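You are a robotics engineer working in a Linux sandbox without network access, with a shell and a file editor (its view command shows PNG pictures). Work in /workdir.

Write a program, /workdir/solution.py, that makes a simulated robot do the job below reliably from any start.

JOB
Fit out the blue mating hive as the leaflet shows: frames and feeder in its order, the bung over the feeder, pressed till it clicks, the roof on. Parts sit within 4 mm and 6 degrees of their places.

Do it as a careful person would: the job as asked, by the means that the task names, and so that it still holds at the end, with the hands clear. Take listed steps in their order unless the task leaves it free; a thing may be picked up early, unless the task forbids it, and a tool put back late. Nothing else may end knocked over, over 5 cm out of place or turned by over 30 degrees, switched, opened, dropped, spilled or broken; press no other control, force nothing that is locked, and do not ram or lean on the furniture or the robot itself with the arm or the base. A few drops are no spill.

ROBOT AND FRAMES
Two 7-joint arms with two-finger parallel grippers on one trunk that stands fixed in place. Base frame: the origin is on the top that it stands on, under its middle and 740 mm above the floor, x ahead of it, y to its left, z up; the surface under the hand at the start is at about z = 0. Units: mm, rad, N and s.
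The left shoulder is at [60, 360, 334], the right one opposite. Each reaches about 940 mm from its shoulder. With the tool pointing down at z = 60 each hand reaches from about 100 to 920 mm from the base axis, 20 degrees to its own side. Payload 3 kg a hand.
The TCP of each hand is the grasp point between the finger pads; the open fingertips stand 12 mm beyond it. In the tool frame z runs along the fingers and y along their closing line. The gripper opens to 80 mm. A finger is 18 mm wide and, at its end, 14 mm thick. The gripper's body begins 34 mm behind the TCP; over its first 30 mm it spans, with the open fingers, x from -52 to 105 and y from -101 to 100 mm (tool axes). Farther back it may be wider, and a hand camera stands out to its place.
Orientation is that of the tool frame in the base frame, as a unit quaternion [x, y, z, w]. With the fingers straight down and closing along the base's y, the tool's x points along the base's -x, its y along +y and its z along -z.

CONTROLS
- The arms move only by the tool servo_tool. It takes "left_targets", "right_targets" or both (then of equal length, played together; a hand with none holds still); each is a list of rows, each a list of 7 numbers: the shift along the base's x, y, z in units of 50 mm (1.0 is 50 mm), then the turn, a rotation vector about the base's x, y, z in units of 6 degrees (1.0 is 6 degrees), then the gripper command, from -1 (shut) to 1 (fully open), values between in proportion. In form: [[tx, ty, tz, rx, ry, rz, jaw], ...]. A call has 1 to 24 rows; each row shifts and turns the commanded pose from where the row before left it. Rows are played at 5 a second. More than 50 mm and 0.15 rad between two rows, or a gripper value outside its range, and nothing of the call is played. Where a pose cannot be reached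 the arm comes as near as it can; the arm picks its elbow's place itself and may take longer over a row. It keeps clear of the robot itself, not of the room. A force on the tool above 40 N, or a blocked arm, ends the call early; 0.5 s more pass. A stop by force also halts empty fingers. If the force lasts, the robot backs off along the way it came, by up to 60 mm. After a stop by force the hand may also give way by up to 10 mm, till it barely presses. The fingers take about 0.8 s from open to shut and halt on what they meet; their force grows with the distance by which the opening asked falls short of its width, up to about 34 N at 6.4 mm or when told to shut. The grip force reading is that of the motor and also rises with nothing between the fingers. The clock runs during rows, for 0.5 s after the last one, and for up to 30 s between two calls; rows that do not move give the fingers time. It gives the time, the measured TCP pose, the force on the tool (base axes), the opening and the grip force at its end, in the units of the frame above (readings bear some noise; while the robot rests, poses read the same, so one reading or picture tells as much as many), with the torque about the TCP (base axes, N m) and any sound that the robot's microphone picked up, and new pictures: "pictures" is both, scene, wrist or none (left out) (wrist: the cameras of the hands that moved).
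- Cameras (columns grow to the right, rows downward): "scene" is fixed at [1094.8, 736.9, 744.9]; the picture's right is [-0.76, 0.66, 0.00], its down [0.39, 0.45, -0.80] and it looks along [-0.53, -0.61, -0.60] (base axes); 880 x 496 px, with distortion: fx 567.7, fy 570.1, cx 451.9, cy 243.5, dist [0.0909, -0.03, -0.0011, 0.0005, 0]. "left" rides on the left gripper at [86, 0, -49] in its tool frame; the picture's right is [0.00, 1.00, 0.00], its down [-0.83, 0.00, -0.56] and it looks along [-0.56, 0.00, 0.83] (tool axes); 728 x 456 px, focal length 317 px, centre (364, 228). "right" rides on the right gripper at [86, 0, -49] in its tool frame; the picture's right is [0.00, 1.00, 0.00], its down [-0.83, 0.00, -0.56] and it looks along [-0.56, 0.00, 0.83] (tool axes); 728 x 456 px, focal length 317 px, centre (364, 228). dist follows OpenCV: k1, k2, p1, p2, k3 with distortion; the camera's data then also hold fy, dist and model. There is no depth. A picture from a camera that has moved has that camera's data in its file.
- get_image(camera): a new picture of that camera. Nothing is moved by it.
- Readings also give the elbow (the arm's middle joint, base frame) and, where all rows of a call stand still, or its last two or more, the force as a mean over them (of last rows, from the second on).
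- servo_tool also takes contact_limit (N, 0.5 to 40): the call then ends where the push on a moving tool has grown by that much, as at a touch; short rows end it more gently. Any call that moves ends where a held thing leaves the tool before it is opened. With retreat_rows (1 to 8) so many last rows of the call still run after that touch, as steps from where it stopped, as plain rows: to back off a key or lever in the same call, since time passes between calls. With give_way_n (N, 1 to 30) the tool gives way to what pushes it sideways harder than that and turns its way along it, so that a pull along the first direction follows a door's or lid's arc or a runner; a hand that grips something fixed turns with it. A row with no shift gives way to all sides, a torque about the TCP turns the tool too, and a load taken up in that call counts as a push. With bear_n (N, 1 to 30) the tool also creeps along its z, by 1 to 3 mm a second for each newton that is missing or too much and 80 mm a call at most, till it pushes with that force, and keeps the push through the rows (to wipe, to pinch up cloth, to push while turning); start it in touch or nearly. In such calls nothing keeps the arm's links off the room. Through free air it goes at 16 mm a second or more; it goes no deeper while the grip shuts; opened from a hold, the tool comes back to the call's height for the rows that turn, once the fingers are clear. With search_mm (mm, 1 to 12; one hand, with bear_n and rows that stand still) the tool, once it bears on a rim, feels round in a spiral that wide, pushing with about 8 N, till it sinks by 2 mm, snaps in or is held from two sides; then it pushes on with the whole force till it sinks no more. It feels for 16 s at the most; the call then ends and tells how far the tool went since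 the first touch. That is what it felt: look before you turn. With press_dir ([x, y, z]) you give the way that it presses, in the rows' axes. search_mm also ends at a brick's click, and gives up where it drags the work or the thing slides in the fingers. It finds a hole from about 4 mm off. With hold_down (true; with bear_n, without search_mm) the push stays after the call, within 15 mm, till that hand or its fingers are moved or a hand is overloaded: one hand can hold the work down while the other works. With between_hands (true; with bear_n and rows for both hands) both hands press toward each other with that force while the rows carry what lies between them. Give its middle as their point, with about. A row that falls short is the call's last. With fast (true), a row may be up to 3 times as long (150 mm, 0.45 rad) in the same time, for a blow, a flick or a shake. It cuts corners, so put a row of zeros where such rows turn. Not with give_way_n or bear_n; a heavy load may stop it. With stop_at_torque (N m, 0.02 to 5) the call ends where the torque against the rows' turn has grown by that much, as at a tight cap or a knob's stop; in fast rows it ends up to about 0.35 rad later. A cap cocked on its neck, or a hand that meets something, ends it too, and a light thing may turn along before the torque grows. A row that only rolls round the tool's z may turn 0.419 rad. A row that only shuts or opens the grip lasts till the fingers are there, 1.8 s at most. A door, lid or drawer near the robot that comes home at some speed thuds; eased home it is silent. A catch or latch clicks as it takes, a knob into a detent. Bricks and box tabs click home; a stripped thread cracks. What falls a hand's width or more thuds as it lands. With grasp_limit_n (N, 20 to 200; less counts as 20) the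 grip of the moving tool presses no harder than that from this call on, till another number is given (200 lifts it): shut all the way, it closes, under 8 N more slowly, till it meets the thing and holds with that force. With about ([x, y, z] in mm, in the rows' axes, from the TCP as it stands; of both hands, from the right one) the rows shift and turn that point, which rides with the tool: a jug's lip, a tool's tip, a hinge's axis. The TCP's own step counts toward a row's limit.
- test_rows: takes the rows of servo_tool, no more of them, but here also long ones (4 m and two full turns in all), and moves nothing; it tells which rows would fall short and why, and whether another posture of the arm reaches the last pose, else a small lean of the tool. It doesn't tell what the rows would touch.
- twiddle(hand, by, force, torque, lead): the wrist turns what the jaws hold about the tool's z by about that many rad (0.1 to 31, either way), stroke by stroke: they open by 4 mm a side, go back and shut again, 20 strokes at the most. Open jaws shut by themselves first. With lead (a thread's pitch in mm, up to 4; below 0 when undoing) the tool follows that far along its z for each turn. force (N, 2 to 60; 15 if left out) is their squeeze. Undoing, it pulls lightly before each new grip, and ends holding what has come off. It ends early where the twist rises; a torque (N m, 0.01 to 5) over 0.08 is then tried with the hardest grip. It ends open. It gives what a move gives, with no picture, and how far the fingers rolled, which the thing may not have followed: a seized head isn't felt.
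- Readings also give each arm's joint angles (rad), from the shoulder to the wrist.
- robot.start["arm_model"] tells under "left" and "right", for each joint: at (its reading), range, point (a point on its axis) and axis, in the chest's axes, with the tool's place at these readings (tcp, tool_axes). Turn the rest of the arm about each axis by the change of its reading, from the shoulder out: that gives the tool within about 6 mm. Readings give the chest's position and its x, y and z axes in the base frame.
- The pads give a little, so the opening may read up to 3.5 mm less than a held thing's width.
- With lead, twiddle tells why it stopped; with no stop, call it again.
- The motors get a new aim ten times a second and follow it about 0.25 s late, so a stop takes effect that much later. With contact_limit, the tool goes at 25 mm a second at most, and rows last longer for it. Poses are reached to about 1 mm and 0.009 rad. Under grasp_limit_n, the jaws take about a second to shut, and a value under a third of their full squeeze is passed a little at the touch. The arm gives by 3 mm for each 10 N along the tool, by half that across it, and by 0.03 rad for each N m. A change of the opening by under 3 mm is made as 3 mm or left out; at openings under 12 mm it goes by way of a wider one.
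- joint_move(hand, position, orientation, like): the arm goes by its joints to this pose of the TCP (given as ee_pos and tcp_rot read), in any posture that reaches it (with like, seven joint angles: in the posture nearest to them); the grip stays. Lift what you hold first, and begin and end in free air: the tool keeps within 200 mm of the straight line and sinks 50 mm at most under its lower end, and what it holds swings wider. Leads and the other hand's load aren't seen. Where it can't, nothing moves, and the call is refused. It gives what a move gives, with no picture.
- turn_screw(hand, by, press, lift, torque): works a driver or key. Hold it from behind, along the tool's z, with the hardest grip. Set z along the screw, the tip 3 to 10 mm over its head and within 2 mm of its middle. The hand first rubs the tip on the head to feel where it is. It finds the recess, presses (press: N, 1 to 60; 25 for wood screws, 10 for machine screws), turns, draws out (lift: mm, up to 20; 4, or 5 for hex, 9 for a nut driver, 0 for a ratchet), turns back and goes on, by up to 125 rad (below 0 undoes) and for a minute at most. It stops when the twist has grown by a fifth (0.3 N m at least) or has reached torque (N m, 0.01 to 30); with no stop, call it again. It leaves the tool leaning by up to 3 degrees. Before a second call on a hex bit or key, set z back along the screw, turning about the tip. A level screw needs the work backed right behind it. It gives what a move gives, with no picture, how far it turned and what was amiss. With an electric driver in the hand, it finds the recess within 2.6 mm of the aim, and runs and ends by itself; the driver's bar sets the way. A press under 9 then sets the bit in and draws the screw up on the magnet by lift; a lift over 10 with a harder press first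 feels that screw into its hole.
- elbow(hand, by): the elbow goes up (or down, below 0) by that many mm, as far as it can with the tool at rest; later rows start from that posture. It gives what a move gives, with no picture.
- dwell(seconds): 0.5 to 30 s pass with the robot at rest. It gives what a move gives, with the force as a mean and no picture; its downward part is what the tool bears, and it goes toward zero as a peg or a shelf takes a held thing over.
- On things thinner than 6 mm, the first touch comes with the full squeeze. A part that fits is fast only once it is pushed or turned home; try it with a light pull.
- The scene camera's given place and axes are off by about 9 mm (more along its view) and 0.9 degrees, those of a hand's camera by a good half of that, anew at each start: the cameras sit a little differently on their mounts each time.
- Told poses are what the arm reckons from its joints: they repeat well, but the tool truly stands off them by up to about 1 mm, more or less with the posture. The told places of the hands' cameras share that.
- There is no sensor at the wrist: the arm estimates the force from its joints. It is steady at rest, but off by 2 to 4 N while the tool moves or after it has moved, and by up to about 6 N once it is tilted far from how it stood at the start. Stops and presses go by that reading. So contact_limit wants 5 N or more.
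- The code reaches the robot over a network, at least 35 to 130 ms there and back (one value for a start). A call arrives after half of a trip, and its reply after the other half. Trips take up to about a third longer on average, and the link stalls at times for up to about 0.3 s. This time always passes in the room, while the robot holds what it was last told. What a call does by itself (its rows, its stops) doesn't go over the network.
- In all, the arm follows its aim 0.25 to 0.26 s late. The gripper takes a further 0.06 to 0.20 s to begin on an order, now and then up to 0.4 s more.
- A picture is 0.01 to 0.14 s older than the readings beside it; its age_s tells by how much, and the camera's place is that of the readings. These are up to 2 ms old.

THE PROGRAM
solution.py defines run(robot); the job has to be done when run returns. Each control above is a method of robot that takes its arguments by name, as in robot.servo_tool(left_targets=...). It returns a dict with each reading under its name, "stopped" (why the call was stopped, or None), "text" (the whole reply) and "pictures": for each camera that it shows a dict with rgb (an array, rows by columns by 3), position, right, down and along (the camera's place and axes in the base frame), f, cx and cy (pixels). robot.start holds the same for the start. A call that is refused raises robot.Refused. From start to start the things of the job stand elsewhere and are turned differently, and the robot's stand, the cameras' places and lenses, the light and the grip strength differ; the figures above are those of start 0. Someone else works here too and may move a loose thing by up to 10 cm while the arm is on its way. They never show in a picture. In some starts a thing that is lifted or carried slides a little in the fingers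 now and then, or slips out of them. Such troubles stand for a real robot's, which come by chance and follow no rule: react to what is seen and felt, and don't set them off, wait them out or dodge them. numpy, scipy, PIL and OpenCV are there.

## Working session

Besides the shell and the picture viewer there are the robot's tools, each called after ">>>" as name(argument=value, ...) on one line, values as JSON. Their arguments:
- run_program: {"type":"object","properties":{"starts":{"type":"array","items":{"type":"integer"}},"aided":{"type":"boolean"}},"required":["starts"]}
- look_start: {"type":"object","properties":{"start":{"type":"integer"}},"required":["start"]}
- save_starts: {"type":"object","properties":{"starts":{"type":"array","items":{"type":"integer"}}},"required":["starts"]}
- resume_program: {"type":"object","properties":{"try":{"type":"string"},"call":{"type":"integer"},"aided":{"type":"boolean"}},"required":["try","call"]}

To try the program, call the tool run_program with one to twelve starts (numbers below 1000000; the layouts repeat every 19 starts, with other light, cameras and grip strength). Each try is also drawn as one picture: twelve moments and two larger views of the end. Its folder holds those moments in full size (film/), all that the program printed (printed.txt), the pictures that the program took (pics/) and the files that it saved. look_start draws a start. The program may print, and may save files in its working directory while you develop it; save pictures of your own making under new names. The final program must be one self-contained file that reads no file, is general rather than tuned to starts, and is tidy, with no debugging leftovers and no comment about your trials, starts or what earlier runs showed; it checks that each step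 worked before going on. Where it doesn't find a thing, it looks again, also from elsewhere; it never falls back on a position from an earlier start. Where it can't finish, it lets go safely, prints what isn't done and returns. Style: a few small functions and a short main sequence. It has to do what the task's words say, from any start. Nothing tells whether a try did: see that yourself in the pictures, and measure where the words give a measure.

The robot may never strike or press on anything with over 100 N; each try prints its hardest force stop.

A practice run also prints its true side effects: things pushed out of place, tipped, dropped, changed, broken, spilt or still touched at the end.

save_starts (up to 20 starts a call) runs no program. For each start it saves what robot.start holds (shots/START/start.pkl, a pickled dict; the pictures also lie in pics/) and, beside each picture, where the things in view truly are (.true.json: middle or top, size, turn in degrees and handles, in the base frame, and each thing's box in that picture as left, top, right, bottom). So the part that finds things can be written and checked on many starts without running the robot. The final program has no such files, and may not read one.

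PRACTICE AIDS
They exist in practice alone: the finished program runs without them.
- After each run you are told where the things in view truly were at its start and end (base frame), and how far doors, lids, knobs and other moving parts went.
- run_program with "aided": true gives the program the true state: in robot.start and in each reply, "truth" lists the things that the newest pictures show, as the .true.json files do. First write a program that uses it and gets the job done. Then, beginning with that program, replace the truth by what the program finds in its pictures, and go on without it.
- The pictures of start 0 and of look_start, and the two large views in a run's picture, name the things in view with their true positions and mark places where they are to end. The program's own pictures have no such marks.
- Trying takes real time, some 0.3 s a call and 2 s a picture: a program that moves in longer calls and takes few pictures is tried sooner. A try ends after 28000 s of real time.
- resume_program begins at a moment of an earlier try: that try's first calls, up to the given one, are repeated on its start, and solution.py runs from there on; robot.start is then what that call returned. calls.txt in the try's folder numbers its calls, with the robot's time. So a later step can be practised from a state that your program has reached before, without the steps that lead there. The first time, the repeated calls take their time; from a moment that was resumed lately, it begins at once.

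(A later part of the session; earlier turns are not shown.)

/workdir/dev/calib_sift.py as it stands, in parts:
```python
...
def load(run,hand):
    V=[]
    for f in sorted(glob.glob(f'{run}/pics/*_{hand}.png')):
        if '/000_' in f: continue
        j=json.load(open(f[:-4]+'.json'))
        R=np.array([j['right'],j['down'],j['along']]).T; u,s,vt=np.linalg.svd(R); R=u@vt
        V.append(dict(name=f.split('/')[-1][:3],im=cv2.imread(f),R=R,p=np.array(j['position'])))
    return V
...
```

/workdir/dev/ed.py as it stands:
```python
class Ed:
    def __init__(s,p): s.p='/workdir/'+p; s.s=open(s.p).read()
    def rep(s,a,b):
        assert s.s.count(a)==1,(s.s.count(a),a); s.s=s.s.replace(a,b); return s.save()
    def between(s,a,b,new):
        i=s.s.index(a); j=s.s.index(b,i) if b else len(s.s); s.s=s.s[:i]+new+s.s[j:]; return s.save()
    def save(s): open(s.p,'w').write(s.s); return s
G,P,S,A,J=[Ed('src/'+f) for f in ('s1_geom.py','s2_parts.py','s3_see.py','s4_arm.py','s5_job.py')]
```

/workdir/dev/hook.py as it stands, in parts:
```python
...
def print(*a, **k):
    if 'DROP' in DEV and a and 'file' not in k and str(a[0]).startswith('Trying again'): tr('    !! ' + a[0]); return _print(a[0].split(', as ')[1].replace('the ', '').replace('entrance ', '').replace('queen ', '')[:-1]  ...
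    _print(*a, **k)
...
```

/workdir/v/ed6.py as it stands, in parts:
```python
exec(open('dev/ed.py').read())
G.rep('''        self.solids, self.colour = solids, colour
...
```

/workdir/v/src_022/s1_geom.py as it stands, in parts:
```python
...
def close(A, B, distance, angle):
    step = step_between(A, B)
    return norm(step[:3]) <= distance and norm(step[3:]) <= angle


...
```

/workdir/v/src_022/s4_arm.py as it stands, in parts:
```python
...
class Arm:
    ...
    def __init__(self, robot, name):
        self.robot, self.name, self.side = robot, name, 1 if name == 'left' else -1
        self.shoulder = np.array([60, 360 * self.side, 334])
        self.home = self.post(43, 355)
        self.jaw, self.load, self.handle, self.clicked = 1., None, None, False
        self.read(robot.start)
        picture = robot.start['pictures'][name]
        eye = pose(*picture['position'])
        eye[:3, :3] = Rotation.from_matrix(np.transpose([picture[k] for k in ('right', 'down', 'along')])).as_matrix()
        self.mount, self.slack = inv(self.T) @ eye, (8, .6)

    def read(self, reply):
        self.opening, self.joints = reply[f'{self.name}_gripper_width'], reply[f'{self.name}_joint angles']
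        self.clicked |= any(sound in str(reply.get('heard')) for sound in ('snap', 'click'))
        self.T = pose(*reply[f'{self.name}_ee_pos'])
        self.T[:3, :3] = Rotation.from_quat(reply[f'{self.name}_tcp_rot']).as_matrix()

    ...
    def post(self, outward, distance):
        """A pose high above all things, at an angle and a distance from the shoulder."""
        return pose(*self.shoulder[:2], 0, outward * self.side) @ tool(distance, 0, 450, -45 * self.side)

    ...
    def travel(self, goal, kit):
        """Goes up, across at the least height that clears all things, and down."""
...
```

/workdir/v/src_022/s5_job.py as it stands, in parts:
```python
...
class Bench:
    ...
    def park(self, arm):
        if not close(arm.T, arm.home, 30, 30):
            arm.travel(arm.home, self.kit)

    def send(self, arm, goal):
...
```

```bash
cd /workdir; python3 - <<'EOF'
exec(open('dev/ed.py').read())
A.rep("self.home = self.post(43, 355)","self.home = self.post(30, 480)")
J.rep('''        if not close(arm.T, arm.home, 30, 30):
            arm.travel(arm.home, self.kit)
''','''        """Takes a hand aside in a wide arc, on which the upper arm stays upright and clear of the leaflet."""
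        if not close(arm.T, arm.home, 30, 30):
            arm.travel(arm.post(0, 520), self.kit)
            arm.travel(arm.home, self.kit)
''')
EOF
sed -n '/=== 0 /,/=== 2 /p' runs/022_start129/trace.txt | grep -v "along_bar\|rel \|line_up [a-z]* [0-9]\|seated [a-z]* [0-9]" | sed -E "s/\{'(fast|hand)[^}]*\}//; s/clear_front>//; s/<genexpr>>//; s/ F \[[^]]*\]//; s/ +/ /g" | cut -c1-150 | grep -v "untwist\|park>\|fingers l1\|let_go>move" | head -90
```

```text
=== 0 floor slide from call 33
#34 t103 look_down>send>travel l14 [471.8 142.0 366.0 -0.0 29.9 -0.1] w 80.1 
#35 look_down PIC left
#36 t106 look_down>send>travel l10 [470.7 410.5 366.7 0.2 30.1 0.3] w 80.1 
#37 look_down PIC left
#39 t117 shift>take>send>travel r12 [ 611.1 -359.9 449.5 45.0 0.1 0.0] w 50.1 
#41 t124 shift>take>send>travel r19 [343.6 351.0 187.5 -18.2 0.2 0.3] w 50.1 
#42 shift>take>confirm PIC right
 put confirm hive body [323.6 286.5 -0.2 -18.0 -0.1 -0.2] mark 0.88
#43 t125 shift>take>reach_down>move r2 [344.4 351.9 162.4 -18.2 -0.2 -0.3] w 50.1 
#44 t127 shift>take>reach_down>feel r7 {'contact_limit': 9} [344.4 351.9 127.5 -17.9 -0.2 -0.1] w 50.1 
#45 t129 shift>take>fingers r1 [344.4 351.8 127.8 -17.9 -0.3 0.1] w 20.1 
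#46 t130 shift>take r3 [344.6 352.8 151.0 -17.9 -0.4 0.4] w 20.1 
#47 t136 shift>set_down>travel r19 [306.8 249.5 156.3 89.5 -0.2 0.0] w 24.3 
#48 t137 shift>set_down>feel r12 {'contact_limit': 7} [306.4 249.7 156.6 89.4 -0.2 0.0] w 23.7 {'stopped': "stopped in row 3 (right hand): the force o
#49 t139 shift>set_down>let_go>release>fingers r1 [306.0 249.6 156.5 89.2 -0.3 0.2] w 50.4 
#52 t148 refresh>look_down>send>travel l10 [459.5 360.0 450.4 -45.0 -0.4 0.4] w 80.1 
#54 t153 refresh>look_down>send>travel l11 [397.7 251.8 336.5 -0.1 30.0 0.1] w 80.1 
#55 refresh>look_down PIC left
 put find hive body [360.9 205.0 0.1 58.1 0.1 0.0] mark 0.88
#56 t163 make_ready>shift>take>send>travel l14 [584.9 95.5 85.4 -90.6 -0.5 0.0] w 32.1 
#57 make_ready>shift>take>confirm PIC left
 put confirm floor slide [586.9 129.2 10.5 -1.0 -0.1 0.0] mark 0.74
#58 t165 make_ready>shift>take>reach_down>move l2 [585.9 93.7 59.8 -91.1 0.2 -0.2] w 32.1 
#59 t167 make_ready>shift>take>reach_down>feel l7 {'contact_limit': 9} [587.2 94.8 25.0 -91.1 0.2 -0.2] w 32.1 
#61 t170 make_ready>shift>take l3 [586.9 94.7 49.3 -91.1 0.1 -0.2] w 12.0 
#62 t173 make_ready>shift>set_down>travel l13 [586.8 141.4 78.9 -90.0 0.4 0.2] w 12.0 
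#63 t178 make_ready>shift>set_down>feel l23 {'contact_limit': 7} [586.2 140.9 24.9 -89.8 0.1 -0.1] w 12.0 
#66 t185 look_down>send>travel l14 [471.9 58.3 366.4 0.0 29.9 0.1] w 80.1 
#67 look_down PIC left
#68 t188 look_down>send>travel l10 [471.3 328.8 366.3 0.0 29.9 0.1] w 80.1 
#69 look_down PIC left
#71 t199 shift>take>send>travel r12 [ 610.8 -359.5 449.8 45.1 0.2 -0.3] w 50.4 
#73 t205 shift>take>send>travel r18 [302.3 241.5 188.1 57.9 -0.0 -0.2] w 50.4 {'the right upper arm leant on something, up to 8 N': ''}
#74 shift>take>confirm PIC right
 put confirm hive body [362.2 205.8 -0.1 58.3 -0.2 -0.2] mark 0.90
#75 t206 shift>take>reach_down>move r2 [304.1 241.0 163.1 58.4 0.1 -0.1] w 50.4 
#76 t208 shift>take>reach_down>feel r8 {'contact_limit': 9} [304.6 241.5 127.8 58.4 0.0 0.4] w 50.4 
#77 t210 shift>take>fingers r1 [304.2 241.7 127.7 58.3 -0.0 0.3] w 20.1 
#78 t211 shift>take r3 [304.3 241.5 151.7 58.3 -0.2 0.6] w 20.1 
#79 t215 shift>set_down>travel r10 [306.1 205.5 153.1 89.8 0.2 -0.6] w 20.1 
#80 t218 shift>set_down>feel r11 {'contact_limit': 7} [307.3 206.1 127.7 89.8 0.1 -0.2] w 20.1 
#81 t219 shift>set_down>let_go>release>fingers r1 [308.2 205.5 126.7 89.8 -0.2 0.2] w 50.1 
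#84 t229 refresh>look_down>send>travel l10 [460.8 359.2 449.8 -44.8 -0.3 -0.1] w 80.1 
#86 t233 refresh>look_down>send>travel l11 [400.1 209.3 336.6 0.3 30.1 0.2] w 80.1 
#87 refresh>look_down PIC left
 put refresh hive body [374.7 205.4 0.0 89.8 0.0 0.0] mark 0.95
#88 t239 take>send>travel l18 [585.5 140.1 86.5 89.6 -19.9 0.1] w 31.8 
#89 take>confirm PIC left
 put confirm floor slide [586.5 174.9 11.1 0.0 0.1 -0.5] mark 0.85
#90 t241 take>reach_down>move l2 [586.5 140.3 63.4 90.3 -19.7 -0.0] w 31.8 
#91 t243 take>reach_down>feel l8 {'contact_limit': 9} [586.7 140.2 28.7 90.3 -19.7 -0.0] w 31.8 
#93 t245 take l3 [586.6 140.2 52.5 90.3 -19.4 0.1] w 11.7 
#94 t253 insert>insert>travel l24 [622.1 175.9 211.3 -60.8 -19.6 -0.1] w 11.7 
#95 t258 insert>insert>travel l22 [651.2 204.0 38.2 179.7 -19.8 -0.1] w 11.7 
#96 insert>insert>line_up PIC left
#97 t259 insert>insert>move l3 [625.7 205.4 40.8 179.9 -22.8 -0.4] w 11.7 
#98 insert>insert>line_up PIC left
#99 t261 insert>insert>enter_straight>move l2 [622.1 205.2 40.5 179.8 -22.8 -0.3] w 11.7 
#100 t263 insert>insert>enter_straight>feel l8 {'contact_limit': 8} [607.5 204.5 41.0 179.9 -23.0 -0.6] w 11.7 
#101 t268 insert>insert>enter_straight>feel l24 {'contact_limit': 9} [513.5 204.8 40.3 179.9 -23.0 -0.7] w 11.7 
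#102 t270 insert>insert>enter_straight>feel l4 {'contact_limit': 9} [498.2 204.5 40.6 179.9 -23.0 -0.6] w 11.7 
#104 t272 push_home>move l3 [529.8 206.1 39.2 179.7 -20.4 -0.1] w 31.8 
#106 t276 push_home>feel l11 {'contact_limit': 12} [511.0 204.4 39.9 179.6 -19.7 0.1] w 0.0 
#107 t277 push_home>move l2 [518.2 204.2 38.4 179.6 -20.0 -0.2] w 0.0 
#108 t278 push_home>move l4 [518.9 204.6 98.8 179.5 -20.0 -0.0] w 0.0 
#109 push_home>seated PIC left
=== 1 entrance block from call 109
#110 t285 take>send>travel l24 [674.2 311.7 146.3 98.0 -27.7 0.0] w 32.1 
#111 t286 take>send>travel l3 [674.2 311.7 87.1 97.9 -27.6 -0.0] w 32.1 
#112 take>confirm PIC left
#113 t294 take>confirm>track_down>look_down>send>travel l17 [698.2 337.2 297.9 -0.2 30.1 -0.2] w 80.1 
#114 take>confirm>track_down>look_down PIC left
#115 t303 take>confirm>track_down>look_again>look_down>send>travel l7 [699.6 445.1 276.5 0.4 29.8 0.2] w 80.1 
#116 take>confirm>track_down>look_again>look_down PIC left
 put track_down entrance block [670.3 333.0 10.4 7.1 16.2 2.5] mark 0.91
#117 t326 take>send>travel l16 [675.9 312.2 85.7 87.6 -29.1 0.0] w 31.8 
#118 take>confirm PIC left
 put confirm entrance block [670.8 333.2 10.2 7.1 16.1 2.4] mark 0.87
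#119 t328 take>reach_down>move l2 [674.9 312.9 61.2 87.6 -29.1 0.0] w 31.8 
#120 t330 take>reach_down>feel l7 {'contact_limit': 9} [676.3 312.0 26.3 88.2 -29.1 0.0] w 31.8 
#124 t338 refresh>look_down>send>travel l16 [397.5 209.0 335.7 -0.2 29.8 -0.3] w 79.8 
#125 refresh>look_down PIC left
 put refresh hive body [374.7 204.9 0.0 89.8 0.0 -0.0] mark 0.99
#126 t341 track_down>look_down>send>travel l11 [610.1 360.3 450.1 -44.9 0.3 0.4] w 79.8 
#128 t348 track_down>look_down>send>travel l11 [697.4 336.0 296.9 -0.2 30.1 0.1] w 79.8 
#129 track_down>look_down PIC left
#130 t356 track_down>look_again>look_down>send>travel l10 [714.9 428.8 276.5 -59.9 30.2 0.1] w 79.8 
#131 track_down>look_again>look_down PIC left
 put track_down entrance block [699.8 342.0 2.6 -54.6 -0.1 -0.1] mark 0.92
```

```bash
cd /workdir; pkill -f mockr.py; grep -e '== layout' -e END -e Stopped v/r1.txt | tail -14 | cut -c1-170; python3 - <<'EOF'
import json,glob
seen=set()
for f in sorted(glob.glob('/workdir/shots/*/pics/*.true.json')):
    for t in json.load(open(f))['things']:
        if (t['name'],tuple(t['size'])) not in seen: seen.add((t['name'],tuple(t['size']))); print(f[15:18],t['name'],t['size'],t['foot_top_z'],{k:v for k,v in t.items() if k not in('name','size','foot_top_z','centre','yaw','tilt','box')})
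EOF
sed -n '/^def truth/,/^def [a-z]/p' dev/dv.py; grep -n "^def \|^[A-Z]* *=" dev/dv.py
```

```text
== layout 221 12 ['slide [578. 145.] -109', 'block [655. 295.] 48', 'crown [622. 571.] 88', 'roof [ 592. -208.] -178']
Stopped, as the floor slide cannot be taken. Not fitted: floor slide, entrance block, yellow frame, brown frame, brown frame, yellow frame, yellow frame, feeder, crown bo
END 221 sim 90 calls 32 pics 20 real 86 seated 0 warn 0
== layout 222 13 ['hive [351. 208.] 176', 'slide [616.  95.] 86', 'block [619. 268.] -44', 'roof [ 526. -267.] -23']
END 222 sim 407 calls 186 pics 64 real 184 seated 12 warn 0
== layout 223 14 ['hive [334. 288.] -32', 'slide [638. 151.] 71', 'cage [664. -67.] 67']
END 223 sim 416 calls 189 pics 65 real 204 seated 12 warn 1
== layout 224 15 ['hive [327. 239.] -173', 'slide [603. 161.] 25', 'block [663. 357.] -127', 'roof [ 515. -293.] -41']
END 224 sim 417 calls 192 pics 63 real 210 seated 12 warn 0
== layout 225 16 ['hive [340.  32.] 148', 'block [638. 114.] 74']
END 225 sim 452 calls 200 pics 64 real 200 seated 12 warn 0
== layout 226 17 ['hive [342.  22.] -47', 'slide [621. -56.] -169', 'block [565. 112.] 59', 'roof [ 479. -450.] -179']
END 226 sim 443 calls 199 pics 63 real 191 seated 12 warn 1
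== layout 227 18 ['hive [332. 290.] 139', 'block [614. 301.] 112', 'crown [588. 677.] 120', 'roof [ 622. -225.] 5']
0/p hive body [268.0, 174.0, 157.0] [0.0, 157.0] {}
0/p floor slide [151.0, 176.0, 22.0] [10.0, 32.0] {}
0/p entrance block [78.0, 49.0, 20.0] [10.0, 30.0] {}
0/p yellow wax frame [18.0, 134.0, 94.0] [22.0, 116.0] {}
0/p brown comb frame [18.0, 134.0, 94.0] [22.0, 116.0] {}
0/p frame feeder [24.0, 134.0, 94.0] [22.0, 116.0] {}
0/p crown board [248.0, 137.0, 28.0] [10.0, 38.0] {}
0/p queen cage [22.0, 44.0, 72.0] [10.0, 82.0] {}
0/p hive roof [292.0, 184.0, 78.0] [10.0, 88.0] {}
0/p cork bung [34.0, 34.0, 22.0] [21.0, 43.0] {}
0/p right hive board [260.0, 336.0, 108.0] [0.0, 108.0] {}
0/p front hive board [280.0, 160.0, 10.0] [0.0, 10.0] {}
0/p stone dish [110.0, 105.0, 51.0] [120.0, 171.0] {}
1/p left hive board [280.0, 304.0, 66.0] [0.0, 66.0] {}
12/ hive leaflet [420.0, 193.0, 265.0] [0.0, 265.0] {}
def truth(start):
    """true poses (my origins) of a layout"""
    T={}
    for c in ('scene','left','right'):
        for t in json.load(open(f'/workdir/shots/{start%19}/pics/000_{c}.true.json'))['things']:
            T[t['name'],tuple(t['centre'])]=t
    out=[]
    for (n,c),t in T.items():
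        P=pose(c[0],c[1],t['foot_top_z'][0],t['yaw'])
        if n=='hive body': out.append(('hive',P@pose(y=9)))
        elif n=='floor slide': out.append(('slide',P@pose(y=-42)))
        elif n=='entrance block': out.append(('block',pose(c[0],c[1],10,t['yaw'])@pose(y=5)))
        elif 'frame' in n: out.append(({'y':'yellow','b':'brown','f':'green'}[n[0]],raised(P,94)))
        elif n=='crown board': out.append(('crown',P))
        elif n=='queen cage': out.append(('cage',P))
        elif n=='cork bung': out+=[('bung',P),('stand',pose(c[0],c[1],0,t['yaw']-90)@pose(50))]
        elif n=='hive roof': out.append(('roof',pose(c[0],c[1],10,t['yaw'])))
    return out
SH=dict(hive=hive_shape(),slide=SLIDE,block=BLOCK,yellow=frame_shape('yellow'),brown=frame_shape('brown'),green=frame_shape('green'),crown=crown_shape(),cage=CAGE,bung=BUNG,stand=STAND,roof=roof_shape())
def loadsets():
5:def loadpic(f):
7:CAMERA=pose(86,0,-49,90,0,-34.3)
8:def mkview(j,mount=np.eye(4),opening=80):
11:def loadviews(run,mounts=None,opening=80,first=False):
18:def mounts0():
21:def untwist(T): return step_between(np.eye(4),T)
22:def draw(v,items,crop=True,sc=2,eye=None,blockers=(),r=1):
32:def stack(ims,horiz=False):
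36:def flow(ims,W=1500):
42:def ortho(v,T,ex,ey,o,xr,yr,sc,grid=10,eye=None):
56:def truth(start):
74:SH=dict(hive=hive_shape(),slide=SLIDE,block=BLOCK,yellow=frame_shape('yellow'),brown=frame_shape('brown'),green=frame_shape('green'),crown=crown_shape(),cage=CAGE,bung=BUNG,stand=STAND,roof=roof_shape())
75:def loadsets():
80:TURN=dict(hive=180,slide=360,block=360,yellow=180,brown=180,green=180,crown=360,cage=180,bung=1,stand=360,roof=180)
81:FLOOR=dict(hive=0,slide=10,block=10,yellow=116,brown=116,green=116,crown=10,cage=11,bung=21,stand=0,roof=10)
83:def readlog(run):
88:def runviews(run,mounts=None):
102:def loadkit(f):
107:def P6(T): return np.r_[T[:3,3],Rotation.from_matrix(T[:3,:3]).as_euler('ZYX',degrees=True)].round(1)
108:def show(v,sc=1): return cv2.resize((255*(v.rgb[...,::-1]/255)**.8).astype(np.uint8),None,fx=sc,fy=sc,interpolation=cv2.INTER_CUBIC)
109:def overviews():
```

```bash
cd /workdir; ls; wc -l src/*; cat src/s1_geom.py src/s2_parts.py
```

```text
dev
pics
runs
shots
solution.py
src
start0
v
  184 src/s1_geom.py
  222 src/s2_parts.py
  231 src/s3_see.py
  137 src/s4_arm.py
  606 src/s5_job.py
 1380 total
"""Fits out the mating hive: floor slide, entrance block, frames, crown board, queen cage, bung, roof.

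Things are found by fitting models of their edges to the hand cameras' pictures. A held part is lined
up with its place in one picture that shows both. Poses are 4 x 4 matrices; units are mm and degrees.
"""
from bisect import bisect
from collections import Counter
from contextlib import suppress
from dataclasses import dataclass, field, replace
from functools import cache
from itertools import chain, pairwise, product, repeat

import cv2
import numpy as np
from scipy.spatial import ConvexHull
from scipy.spatial.transform import Rotation

inv = np.linalg.inv
norm = np.linalg.norm


class Setback(Exception):
    """A step did not work."""


# ---------------------------------------------------------------- poses

def pose(x=0., y=0., z=0., yaw=0., pitch=0., roll=0.):
    T = np.eye(4)
    T[:3, :3] = Rotation.from_euler('ZYX', [yaw, pitch, roll], degrees=True).as_matrix()
    T[:3, 3] = x, y, z
    return T


def twist(step):
    """The pose for a shift and a rotation vector."""
    T = np.eye(4)
    T[:3, :3] = cv2.Rodrigues(np.radians(step[3:]))[0]
    T[:3, 3] = step[:3]
    return T


def step_between(A, B):
    """The shift and the rotation vector, in the base's axes, that lead from pose A to pose B."""
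    turn = Rotation.from_matrix(B[:3, :3] @ A[:3, :3].T)
    return np.r_[B[:3, 3] - A[:3, 3], turn.as_rotvec(degrees=True)]


def close(A, B, distance, angle):
    step = step_between(A, B)
    return norm(step[:3]) <= distance and norm(step[3:]) <= angle


def apply(T, points):
    return np.asarray(points, float) @ T[:3, :3].T + T[:3, 3]


def heading(T):
    return np.degrees(np.arctan2(T[1, 0], T[0, 0]))


def tilt(T):
    return np.degrees(np.arccos(np.clip(T[2, 2], -1, 1)))


def wrap(angle):
    return (angle + 180) % 360 - 180


def raised(T, height):
    return pose(z=height) @ T


def unspun(T):
    """The pose of a round thing, spun about its axis till its y is level."""
    return pose(*T[:3, 3], np.degrees(np.arctan2(T[1, 2], T[0, 2])), tilt(T))


DOWN = pose(pitch=180)


def tool(x, y, z, yaw=0., lean=0., roll=0.):
    """A tool pose. At yaw 0 the camera is on the robot's side; a lean above 0 lifts the camera."""
    return pose(x, y, z, yaw, lean, roll) @ DOWN


def tool_angles(T):
    return Rotation.from_matrix((T @ DOWN)[:3, :3]).as_euler('ZYX', degrees=True)


# ---------------------------------------------------------------- shapes

XY, XZ, YZ = (0, 1, 2), (0, 2, 1), (1, 2, 0)


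def prism(outline, low, high, axes=XY):
    corners = np.zeros((2, len(outline), 3))
    corners[:, :, axes[:2]] = outline
    corners[:, :, axes[2]] = [[low], [high]]
    return corners


def rectangle(x0, x1, y0, y1):
    return [(x0, y0), (x1, y0), (x1, y1), (x0, y1)]


def circle(x, radius):
    return [(x + radius * np.cos(a), radius * np.sin(a)) for a in np.arange(24) * np.pi / 12]


def tongue(half, length, cut_x, cut_y):
    """Outline of a plate whose leading corners are cut off."""
    right = [(half, 0), (half, length - cut_y), (half - cut_x, length)]
    return right + [(-x, y) for x, y in right[::-1]]


def box(x0, x1, y0, y1, z0, z1):
    return prism(rectangle(x0, x1, y0, y1), z0, z1)


def cone(low, high, low_radius, high_radius):
    return np.array([prism(circle(0, r), z, z)[0] for z, r in ((low, low_radius), (high, high_radius))])


def loop(outline, level, axes=XY):
    ring = prism(outline, level, level, axes)[0]
    return list(zip(ring, np.roll(ring, -1, 0)))


class Shape:
    """Convex solids, whose edges count where they form the outline, and lines that count on a face.

    Cores are solids that have no edges to look for but the given rims. Bulk only takes room and hides things.
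    """

    def __init__(self, solids, lines=(), colour=None, spacing=4., cores=(), rims=(), bulk=()):
        self.solids, self.lines, self.colour, self.outlined = solids, lines, colour, len(solids) + len(cores)
        bodies = [s.reshape(-1, 3) for s in [*solids, *cores, *bulk]]
        self.corners = np.concatenate(bodies)
        self.middle = (self.corners.min(0) + self.corners.max(0)) / 2
        self.radius = norm(self.corners[:, :2], axis=1).max()
        self.planes = [np.unique(ConvexHull(b).equations.round(6), axis=0) for b in bodies]
        edges = [(a, b, True) for a, b in lines] + [(a, b, False) for a, b in rims]
        for low, high in solids:
            for starts, ends in ((low, np.roll(low, -1, 0)), (high, np.roll(high, -1, 0)), (low, high)):
                edges += [(a, b, False) for a, b in zip(starts, ends)]
        samples = []
        for a, b, marked in edges:
            a, way = np.array(a, float), np.subtract(b, a)
            count = max(1, int(norm(way) / spacing))
            samples += [(a + way * (k + .5) / count, way / norm(way), marked) for k in range(count)]
        self.points, self.tangents, self.marked = map(np.array, zip(*samples))

    def entry(self, T, eye, targets, bodies=None):
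        """How far along each ray from eye (0) to its target (1) the shape begins; inf for a miss."""
        back = inv(T)
        eye = apply(back, eye)
        rays = apply(back, targets) - eye
        first = np.full(len(rays), np.inf)
        for planes in self.planes[:bodies]:
            slope = planes[:, :3] @ rays.T + 1e-12
            cross = -(planes[:, :3] @ eye + planes[:, 3])[:, None] / slope
            enter = np.where(slope < 0, cross, 0).max(0)
            leave = np.where(slope > 0, cross, np.inf).min(0)
            first = np.minimum(first, np.where(enter < leave, enter, np.inf))
        return first

    def tops(self, points):
        """The height of the shape over these points; -inf beside it."""
        return 1e6 * (1 - self.entry(np.eye(4), [0, 0, 1e6], points * [1, 1, 0]))

    def gap(self, T, points):
        """The least distance, up to 30, of the points from the shape and from the room beneath it."""
        corners = apply(T, self.corners)
        near = (points < corners.max(0) + 30).all(1) & (points[:, :2] > corners.min(0)[:2] - 30).all(1)
        local = apply(inv(T), points[near]).T
        sides = [p[p[:, :3] @ T[2, :3] > -.5] for p in self.planes]
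        return min((p[:, :3] @ local + p[:, 3:]).max(0).min(initial=30) for p in sides)

    def lying(self, turn):
        """Its pose when it is turned like this and rests on the plane z = 0, its middle over the origin."""
        corners = apply(turn, self.corners)
        x, y, _ = (corners.min(0) + corners.max(0)) / 2
        return pose(-x, -y, -corners[:, 2].min()) @ turn


def hive_shape():
    walls = [box(-134, 134, -78, -69.3, 12, 157), box(-134, 134, 69.3, 78, 12, 157),
             box(-134, -124.8, -78, 78, 12, 157), box(124.8, 134, -78, 78, 12, 157)]
    lining = [box(-134, 134, -78, -58, 12, 138), box(-134, 134, 58, 78, 12, 138), box(-134, 134, -78, 78, 12, 20),
              box(-134, -118, -78, 78, 12, 150), box(118, 134, -78, 78, 12, 150)]
    rim = loop(rectangle(-134, 134, -78, 78), 157) + loop(rectangle(-124.8, 124.8, -69.3, 69.3), 157)
    notches = [((x + side, 58 * end, 149.5), (x + side, 67.5 * end, 149.5))
               for x, side, end in product(range(-90, 91, 36), (-9.5, 9.5), (-1, 1))]
    landing = rectangle(28.4, 112, -95.5, -78)
    front = (loop(rectangle(-76.2, 76.2, 20.2, 29.5), -78, XZ) + loop(rectangle(34.6, 105.8, 44, 61.6), -78, XZ)[1:]
             + loop(landing, 38) + loop(landing, 44))
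    return Shape(walls + [prism(landing, 38, 44)], rim + notches + front, 'blue', 4, lining)


def frame_shape(colour):
    """The top bar's short ends alone tell where it is lengthwise, so they count three times."""
    bar, trough = rectangle(-9, 9, -67, 67), rectangle(-11.8, 11.8, -53, 53)
    solids, sides, ends = [prism(bar, -10, 0)], loop(bar, 0)[1::2], 2 * (loop(bar, 0) + loop(bar, -10))[::2]
    if colour != 'green':
        return Shape(solids, sides, colour, 3, rims=ends, bulk=[box(-8, 8, -53, 53, -94, -10)])
    return Shape(solids, sides + loop(rectangle(-5.35, 5.35, -19.8, 19.8), 0), colour, 3, [prism(trough, -30, -11.5)],
                 ends + loop(trough, -11.5), [prism(trough, -94, -30)])


def crown_shape():
    lines = (loop(rectangle(-43, -29, -17.5, 17.5), 8) + loop(circle(90, 13), 8)
             + loop(rectangle(11.3, 25.8, -34, 34), 28) + loop(rectangle(-124, 124, -68.5, 68.5), 8))
    return Shape([box(-124, 124, -68.5, 68.5, 0, 8), box(11.3, 25.8, -34, 34, 8, 28)], lines, 'wood')


def fitted_crown_shape():
    """In the hive the board's outer edges cannot be told from the hive's, so its two openings stand for it."""
    slot, hole = rectangle(-43, -29, -17.5, 17.5), circle(90, 13)
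    ring = [prism([a[:2], b[:2], d[:2], c[:2]], 0, 8) for (a, b), (c, d) in zip(loop(hole, 0), loop(circle(90, 25), 0))]
    bars = [box(*xs, -68.5, 68.5, 0, 8) for xs in ((-124, -43), (-29, 76), (104, 124))]
    rails = [box(-124, 124, *ys, 0, 8) for ys in ((-68.5, -17.5), (17.5, 68.5))]
    return Shape([], colour='wood', spacing=1.5, cores=[*ring, *bars, *rails, box(11.3, 25.8, -34, 34, 8, 28)],
                 rims=[edge for outline in (slot, hole) for z in (0, 8) for edge in loop(outline, z)])


def roof_shape():
    gable = [(-92, 22), (92, 22), (92, 24), (0, 57), (-92, 24)]
    lines = (loop(rectangle(-60, 60, -7.7, 7.7), 78) + [((-146, 0, 57), (146, 0, 57))]
             + loop(gable, -146, YZ)[2:4] + loop(gable, 146, YZ)[2:4] + loop(rectangle(-146, 146, -92, 92), 24)[::2])
    return Shape([prism(gable, -146, 146, YZ), box(-60, 60, -7.7, 7.7, 54, 78), box(-140, 140, -86, 86, 0, 22)],
                 lines, 'metal')


SLIDE = Shape([prism(tongue(75.5, 130, 3.4, 8), 0, 7.2), box(-40, 40, -5, 0, 0, 13), box(-6, 6, -46, -5, 0, 21.5)],
              colour='white', spacing=3)
BLOCK = Shape([prism(tongue(35, 19, 2.6, 3), 9.5, 13), prism(tongue(35, 16.6, 2.6, 1), 9.5, 16),
               box(-35, 10, 0, 18.5, 0, 9.5), box(26, 35, 0, 18.5, 0, 9.5), box(-38.8, 38.8, -4, 0, 9.5, 20),
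               box(-6, 6, -28.8, -4, 0, 17.8)], colour='red', spacing=2)
CAGE = Shape([box(-6.5, 6.5, -17, 17, 0, 52.5), box(-11, 11, -22, 22, 52.5, 55.4), box(-6.2, 6.2, -16, 16, 55.4, 72)],
             colour='orange', spacing=2)
BUNG = Shape([cone(0, 8, 11, 12.5), cone(8, 20, 17, 17), cone(20, 22, 17, 15.7)], loop(circle(0, 11), 0), 'brown', 2)
STAND = Shape([box(5, 75, -24, 24, 18, 66), box(-80, 80, -28, 28, 10, 18)],
              loop(rectangle(5, 75, -24, 24), 66) + loop(rectangle(-80, 80, -28, 28), 18), 'wood', 3)
RACK_BAY = Shape([box(-24, 24, -73, -54, -116, -11), box(-24, 24, 54, 73, -116, -11)])

FINGER = Shape([box(-11, 11, -2, 17, -14, 14), prism([(3, -14), (17, -14), (33, -45), (3, -45)], -13, 13, YZ)])
HAND = Shape([box(-23, 23, -101, 101, -105, -34), box(-8, 8, -101, 101, -105, -34), box(-52, 32, -18, 18, -80, -42),
              box(70, 105, -15, 15, -85, -48), box(30, 70, -15, 15, -85, -60), box(-55, 55, -55, 55, -230, -105)],
             spacing=9)
WRIST = Shape([prism(circle(88, 55), -110, 110, XZ)], spacing=30)
FINGERTIP = Shape([box(-9, 9, 0, 14, -3, 12), box(-12, 12, 0, 29, -34, -22)], spacing=6)


# ---------------------------------------------------------------- things

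@dataclass(eq=False)
class Handle:
    """Two faces by which a part is taken, in the axes of the ground that the part lies on."""
    tips: tuple                         # where the fingertips go
    width: float
    opening: float                      # of the fingers on their way to it
    yaws: tuple = (90, -90)
    leans: tuple = (0, 15, -15, 28)
    rises: tuple = (0,)                 # how much higher it may be gripped where room is short
    cants: tuple = (0,)                 # sideways tilts of the hand that the part follows when it is gripped
    lie: np.ndarray = field(default_factory=pose)
    fallen: Shape = None                # the part as it lies, if that is not upright

    def holds(self):
        """Poses of the tool in the part's axes, each after how much it is disliked."""
        for yaw, lean, rise in product(self.yaws, self.leans, self.rises):
            length = 12 * np.cos(np.radians(lean)) + 9 * abs(np.sin(np.radians(lean)))
            hold = inv(self.lie) @ raised(tool(*self.tips, yaw, lean), length + rise)
            yield abs(lean) / 2 + 2 * rise + self.width / 2, hold


def fallen(shape, spin, pitch, pinch, width):
    """The handle at a point of a part that has fallen over."""
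    lie = shape.lying(pose(pitch=pitch) @ pose(yaw=spin))
    x, _, z = apply(lie, pinch)
    solids, lines = [[apply(lie, piece) for piece in pieces] for pieces in (shape.solids, shape.lines)]
    low = max(2.5, z - 12)
    return Handle((x, 0, low), width, width + 20, (0, 180), (62, 48, 35, 0, -28, -45), (0, max(3, z - 5 - low)),
                  lie=lie, fallen=Shape(solids, lines, shape.colour, 2))


@dataclass(eq=False)
class Thing:
    """Something on the table. Its pose T follows its parent, which is an arm, another thing or none."""
    name: str
    shape: Shape
    floor: float            # the height of its origin when it stands on its mat
    turn: int               # the turn after which it looks the same
    handles: tuple = ()     # it is fitted by the first
    local = None
    parent = None

    @property
    def T(self):
        return self.local if self.parent is None else self.parent.T @ self.local

    def put(self, T, parent=None):
        self.parent, self.local = parent, T if parent is None else inv(parent.T) @ T

    def forms(self):
        """The ways in which it can lie, upright first: the shape that it has then, and its pose in that shape."""
        return {self.shape: np.eye(4), **{handle.fallen: handle.lie for handle in self.handles if handle.fallen}}.items()

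    def form(self, T):
        return min(self.forms(), key=lambda form: tilt(T @ inv(form[1])))

    def upright(self):
        return self.form(self.T)[0] is self.shape

    def flat(self):
        return pose(*self.T[:2, 3], self.floor, heading(self.T))


@dataclass(eq=False)
class Part(Thing):
    """A thing that is fitted into its host."""
    host: Thing = None
    seat: np.ndarray = None
    depth: float = 0        # how far it goes into the host
    stops: tuple = ()       # two distances from the seat at which it is lined up
    way: tuple = (0, 0, 1)  # the way out of the host
    short: float = 0        # the last of its way, which the fingertips push
    droop: float = 0        # how far it may swing down about its handle
    peg: bool = False       # it goes into a hole that can be felt for
    fitted: Shape = None    # what is seen of it in its seat, if that is not its shape
    home: np.ndarray = None
    astray: bool = False    # it has to be looked for

    def hold(self):
        return next(self.handles[0].holds())[1]

    def seats(self):
        return [self.seat @ pose(yaw=yaw) for yaw in range(0, 360, max(self.turn, 60)) if self.host]

    def outside(self, seat, distance):
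        """Its pose at a distance before a seat."""
        return self.host.T @ pose(*np.multiply(self.way, distance)) @ seat

    def distance(self, seat):
        """How far it still has to go into its host."""
        return (apply(inv(self.host.T), self.T[:3, 3]) - seat[:3, 3]) @ self.way

    def settle(self, leeway=3):
        """Tells whether it is in its seat; if so, it goes with its host from now on."""
        for seat in self.seats():
            goal = self.outside(seat, 0)
            if abs(self.distance(seat)) < 2.5 and close(self.T, goal, leeway, 5):
                self.put(goal, self.host)
                self.floor, self.shape = goal[2, 3], self.fitted or self.shape
                return True
        return False


def frame(hive, x, colour):
    name, grip = ('feeder', 10) if colour == 'green' else (f'{colour} frame', 13.5)
    bar = Handle((0, 0, -grip), 18, 23.5, rises=(0, grip - 8), cants=(0, 5, -5, 9, -9, 12, -12))
    return Part(name, frame_shape(colour), 116, 180, [bar], hive, pose(x, 0, 150), 8, (125, 24))


def drawer_handles(y, lean):
    """A hand gets a part into the hive's front at one lean only; elsewhere it is free."""
    return [Handle((0, y, 2.5), 12, 32, [90], [lean]), Handle((0, y, 2.5), 12, 32)]


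class Kit:
    """The hive and its parts, as the leaflet shows them."""

    def __init__(self):
        hive = self.hive = Part('hive body', hive_shape(), 0, 180, [Handle((0, 68, 116), 20, 50, (0, 180))])
        self.slide = Part('floor slide', SLIDE, 10, 360, drawer_handles(-35, -20),
                          hive, pose(0, -78, 21.3), 130, (162, 139), (0, -1, 0), short=13, droop=30)
        handles = [*drawer_handles(-21, -28), Handle((0, -5, 2.5), 47.5, 66, (0, 180)),
                   *(fallen(BLOCK, -90, pitch, (0, -21, 9), 12) for pitch in (90, 163))]
        self.block = Part('entrance block', BLOCK, 10, 360, handles,
                          hive, pose(70.2, -78, 44.8), 19, (48, 27), (0, -1, 0), short=13, droop=30)
        self.frames = [frame(hive, 36 * k - 90, colour)
                       for k, colour in enumerate(('yellow', 'brown', 'brown', 'yellow', 'yellow', 'green'))]
        self.crown = Part('crown board', crown_shape(), 10, 360, [Handle((18.5, 0, 11), 14.5, 36)],
                          hive, pose(z=150), 7, (100, 18), fitted=fitted_crown_shape())
        handles = [Handle((0, 0, 58), 12.4, 32), fallen(CAGE, 0, 85, (0, 0, 69), 32),
                   fallen(CAGE, 90, 84.5, (0, 0, 69), 12.4)]
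        self.cage = Part('queen cage', CAGE, 11, 180, handles, self.crown, pose(-36, 0, -44.5), 52.5, (90, 62), peg=True)
        tipped, rolling, upturned = (fallen(BUNG, 0, pitch, (0, 0, 15), 34) for pitch in (53, 90, 180))
        by_its_ends = replace(rolling, tips=(0, 0, 5), width=22, opening=36, yaws=(90, -90), leans=(0, 20, -20))
        handles = [Handle((0, 0, 10.5), 34, 52, range(0, 360, 30), rises=(0, 2)), tipped, rolling, upturned, by_its_ends]
        self.bung = Part('bung', BUNG, 21, 1, handles, self.crown, pose(90), 8, (50, 20), peg=True)
        self.roof = Part('roof', roof_shape(), 11, 180, [Handle((0, 0, 60), 15.5, 36, (0, 180))],
                         hive, pose(z=147), 12, (60, 25))
        self.parts = [self.slide, self.block, *self.frames, self.crown, self.cage, self.bung, self.roof]
        self.stand = Thing('stand', STAND, 0, 360)
        self.things = [hive, *self.parts, self.stand]
        self.mat = None     # where the slide lay at first

    def placed(self, *but):
        """Shape and pose of all things whose place is known."""
        return [(t.shape, t.T) for t in self.things if t.local is not None and t not in but]

    def room(self, points, *but):
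        """How far the points keep from all things."""
        return min([30] + [shape.gap(T, points) for shape, T in self.placed(*but)])
```

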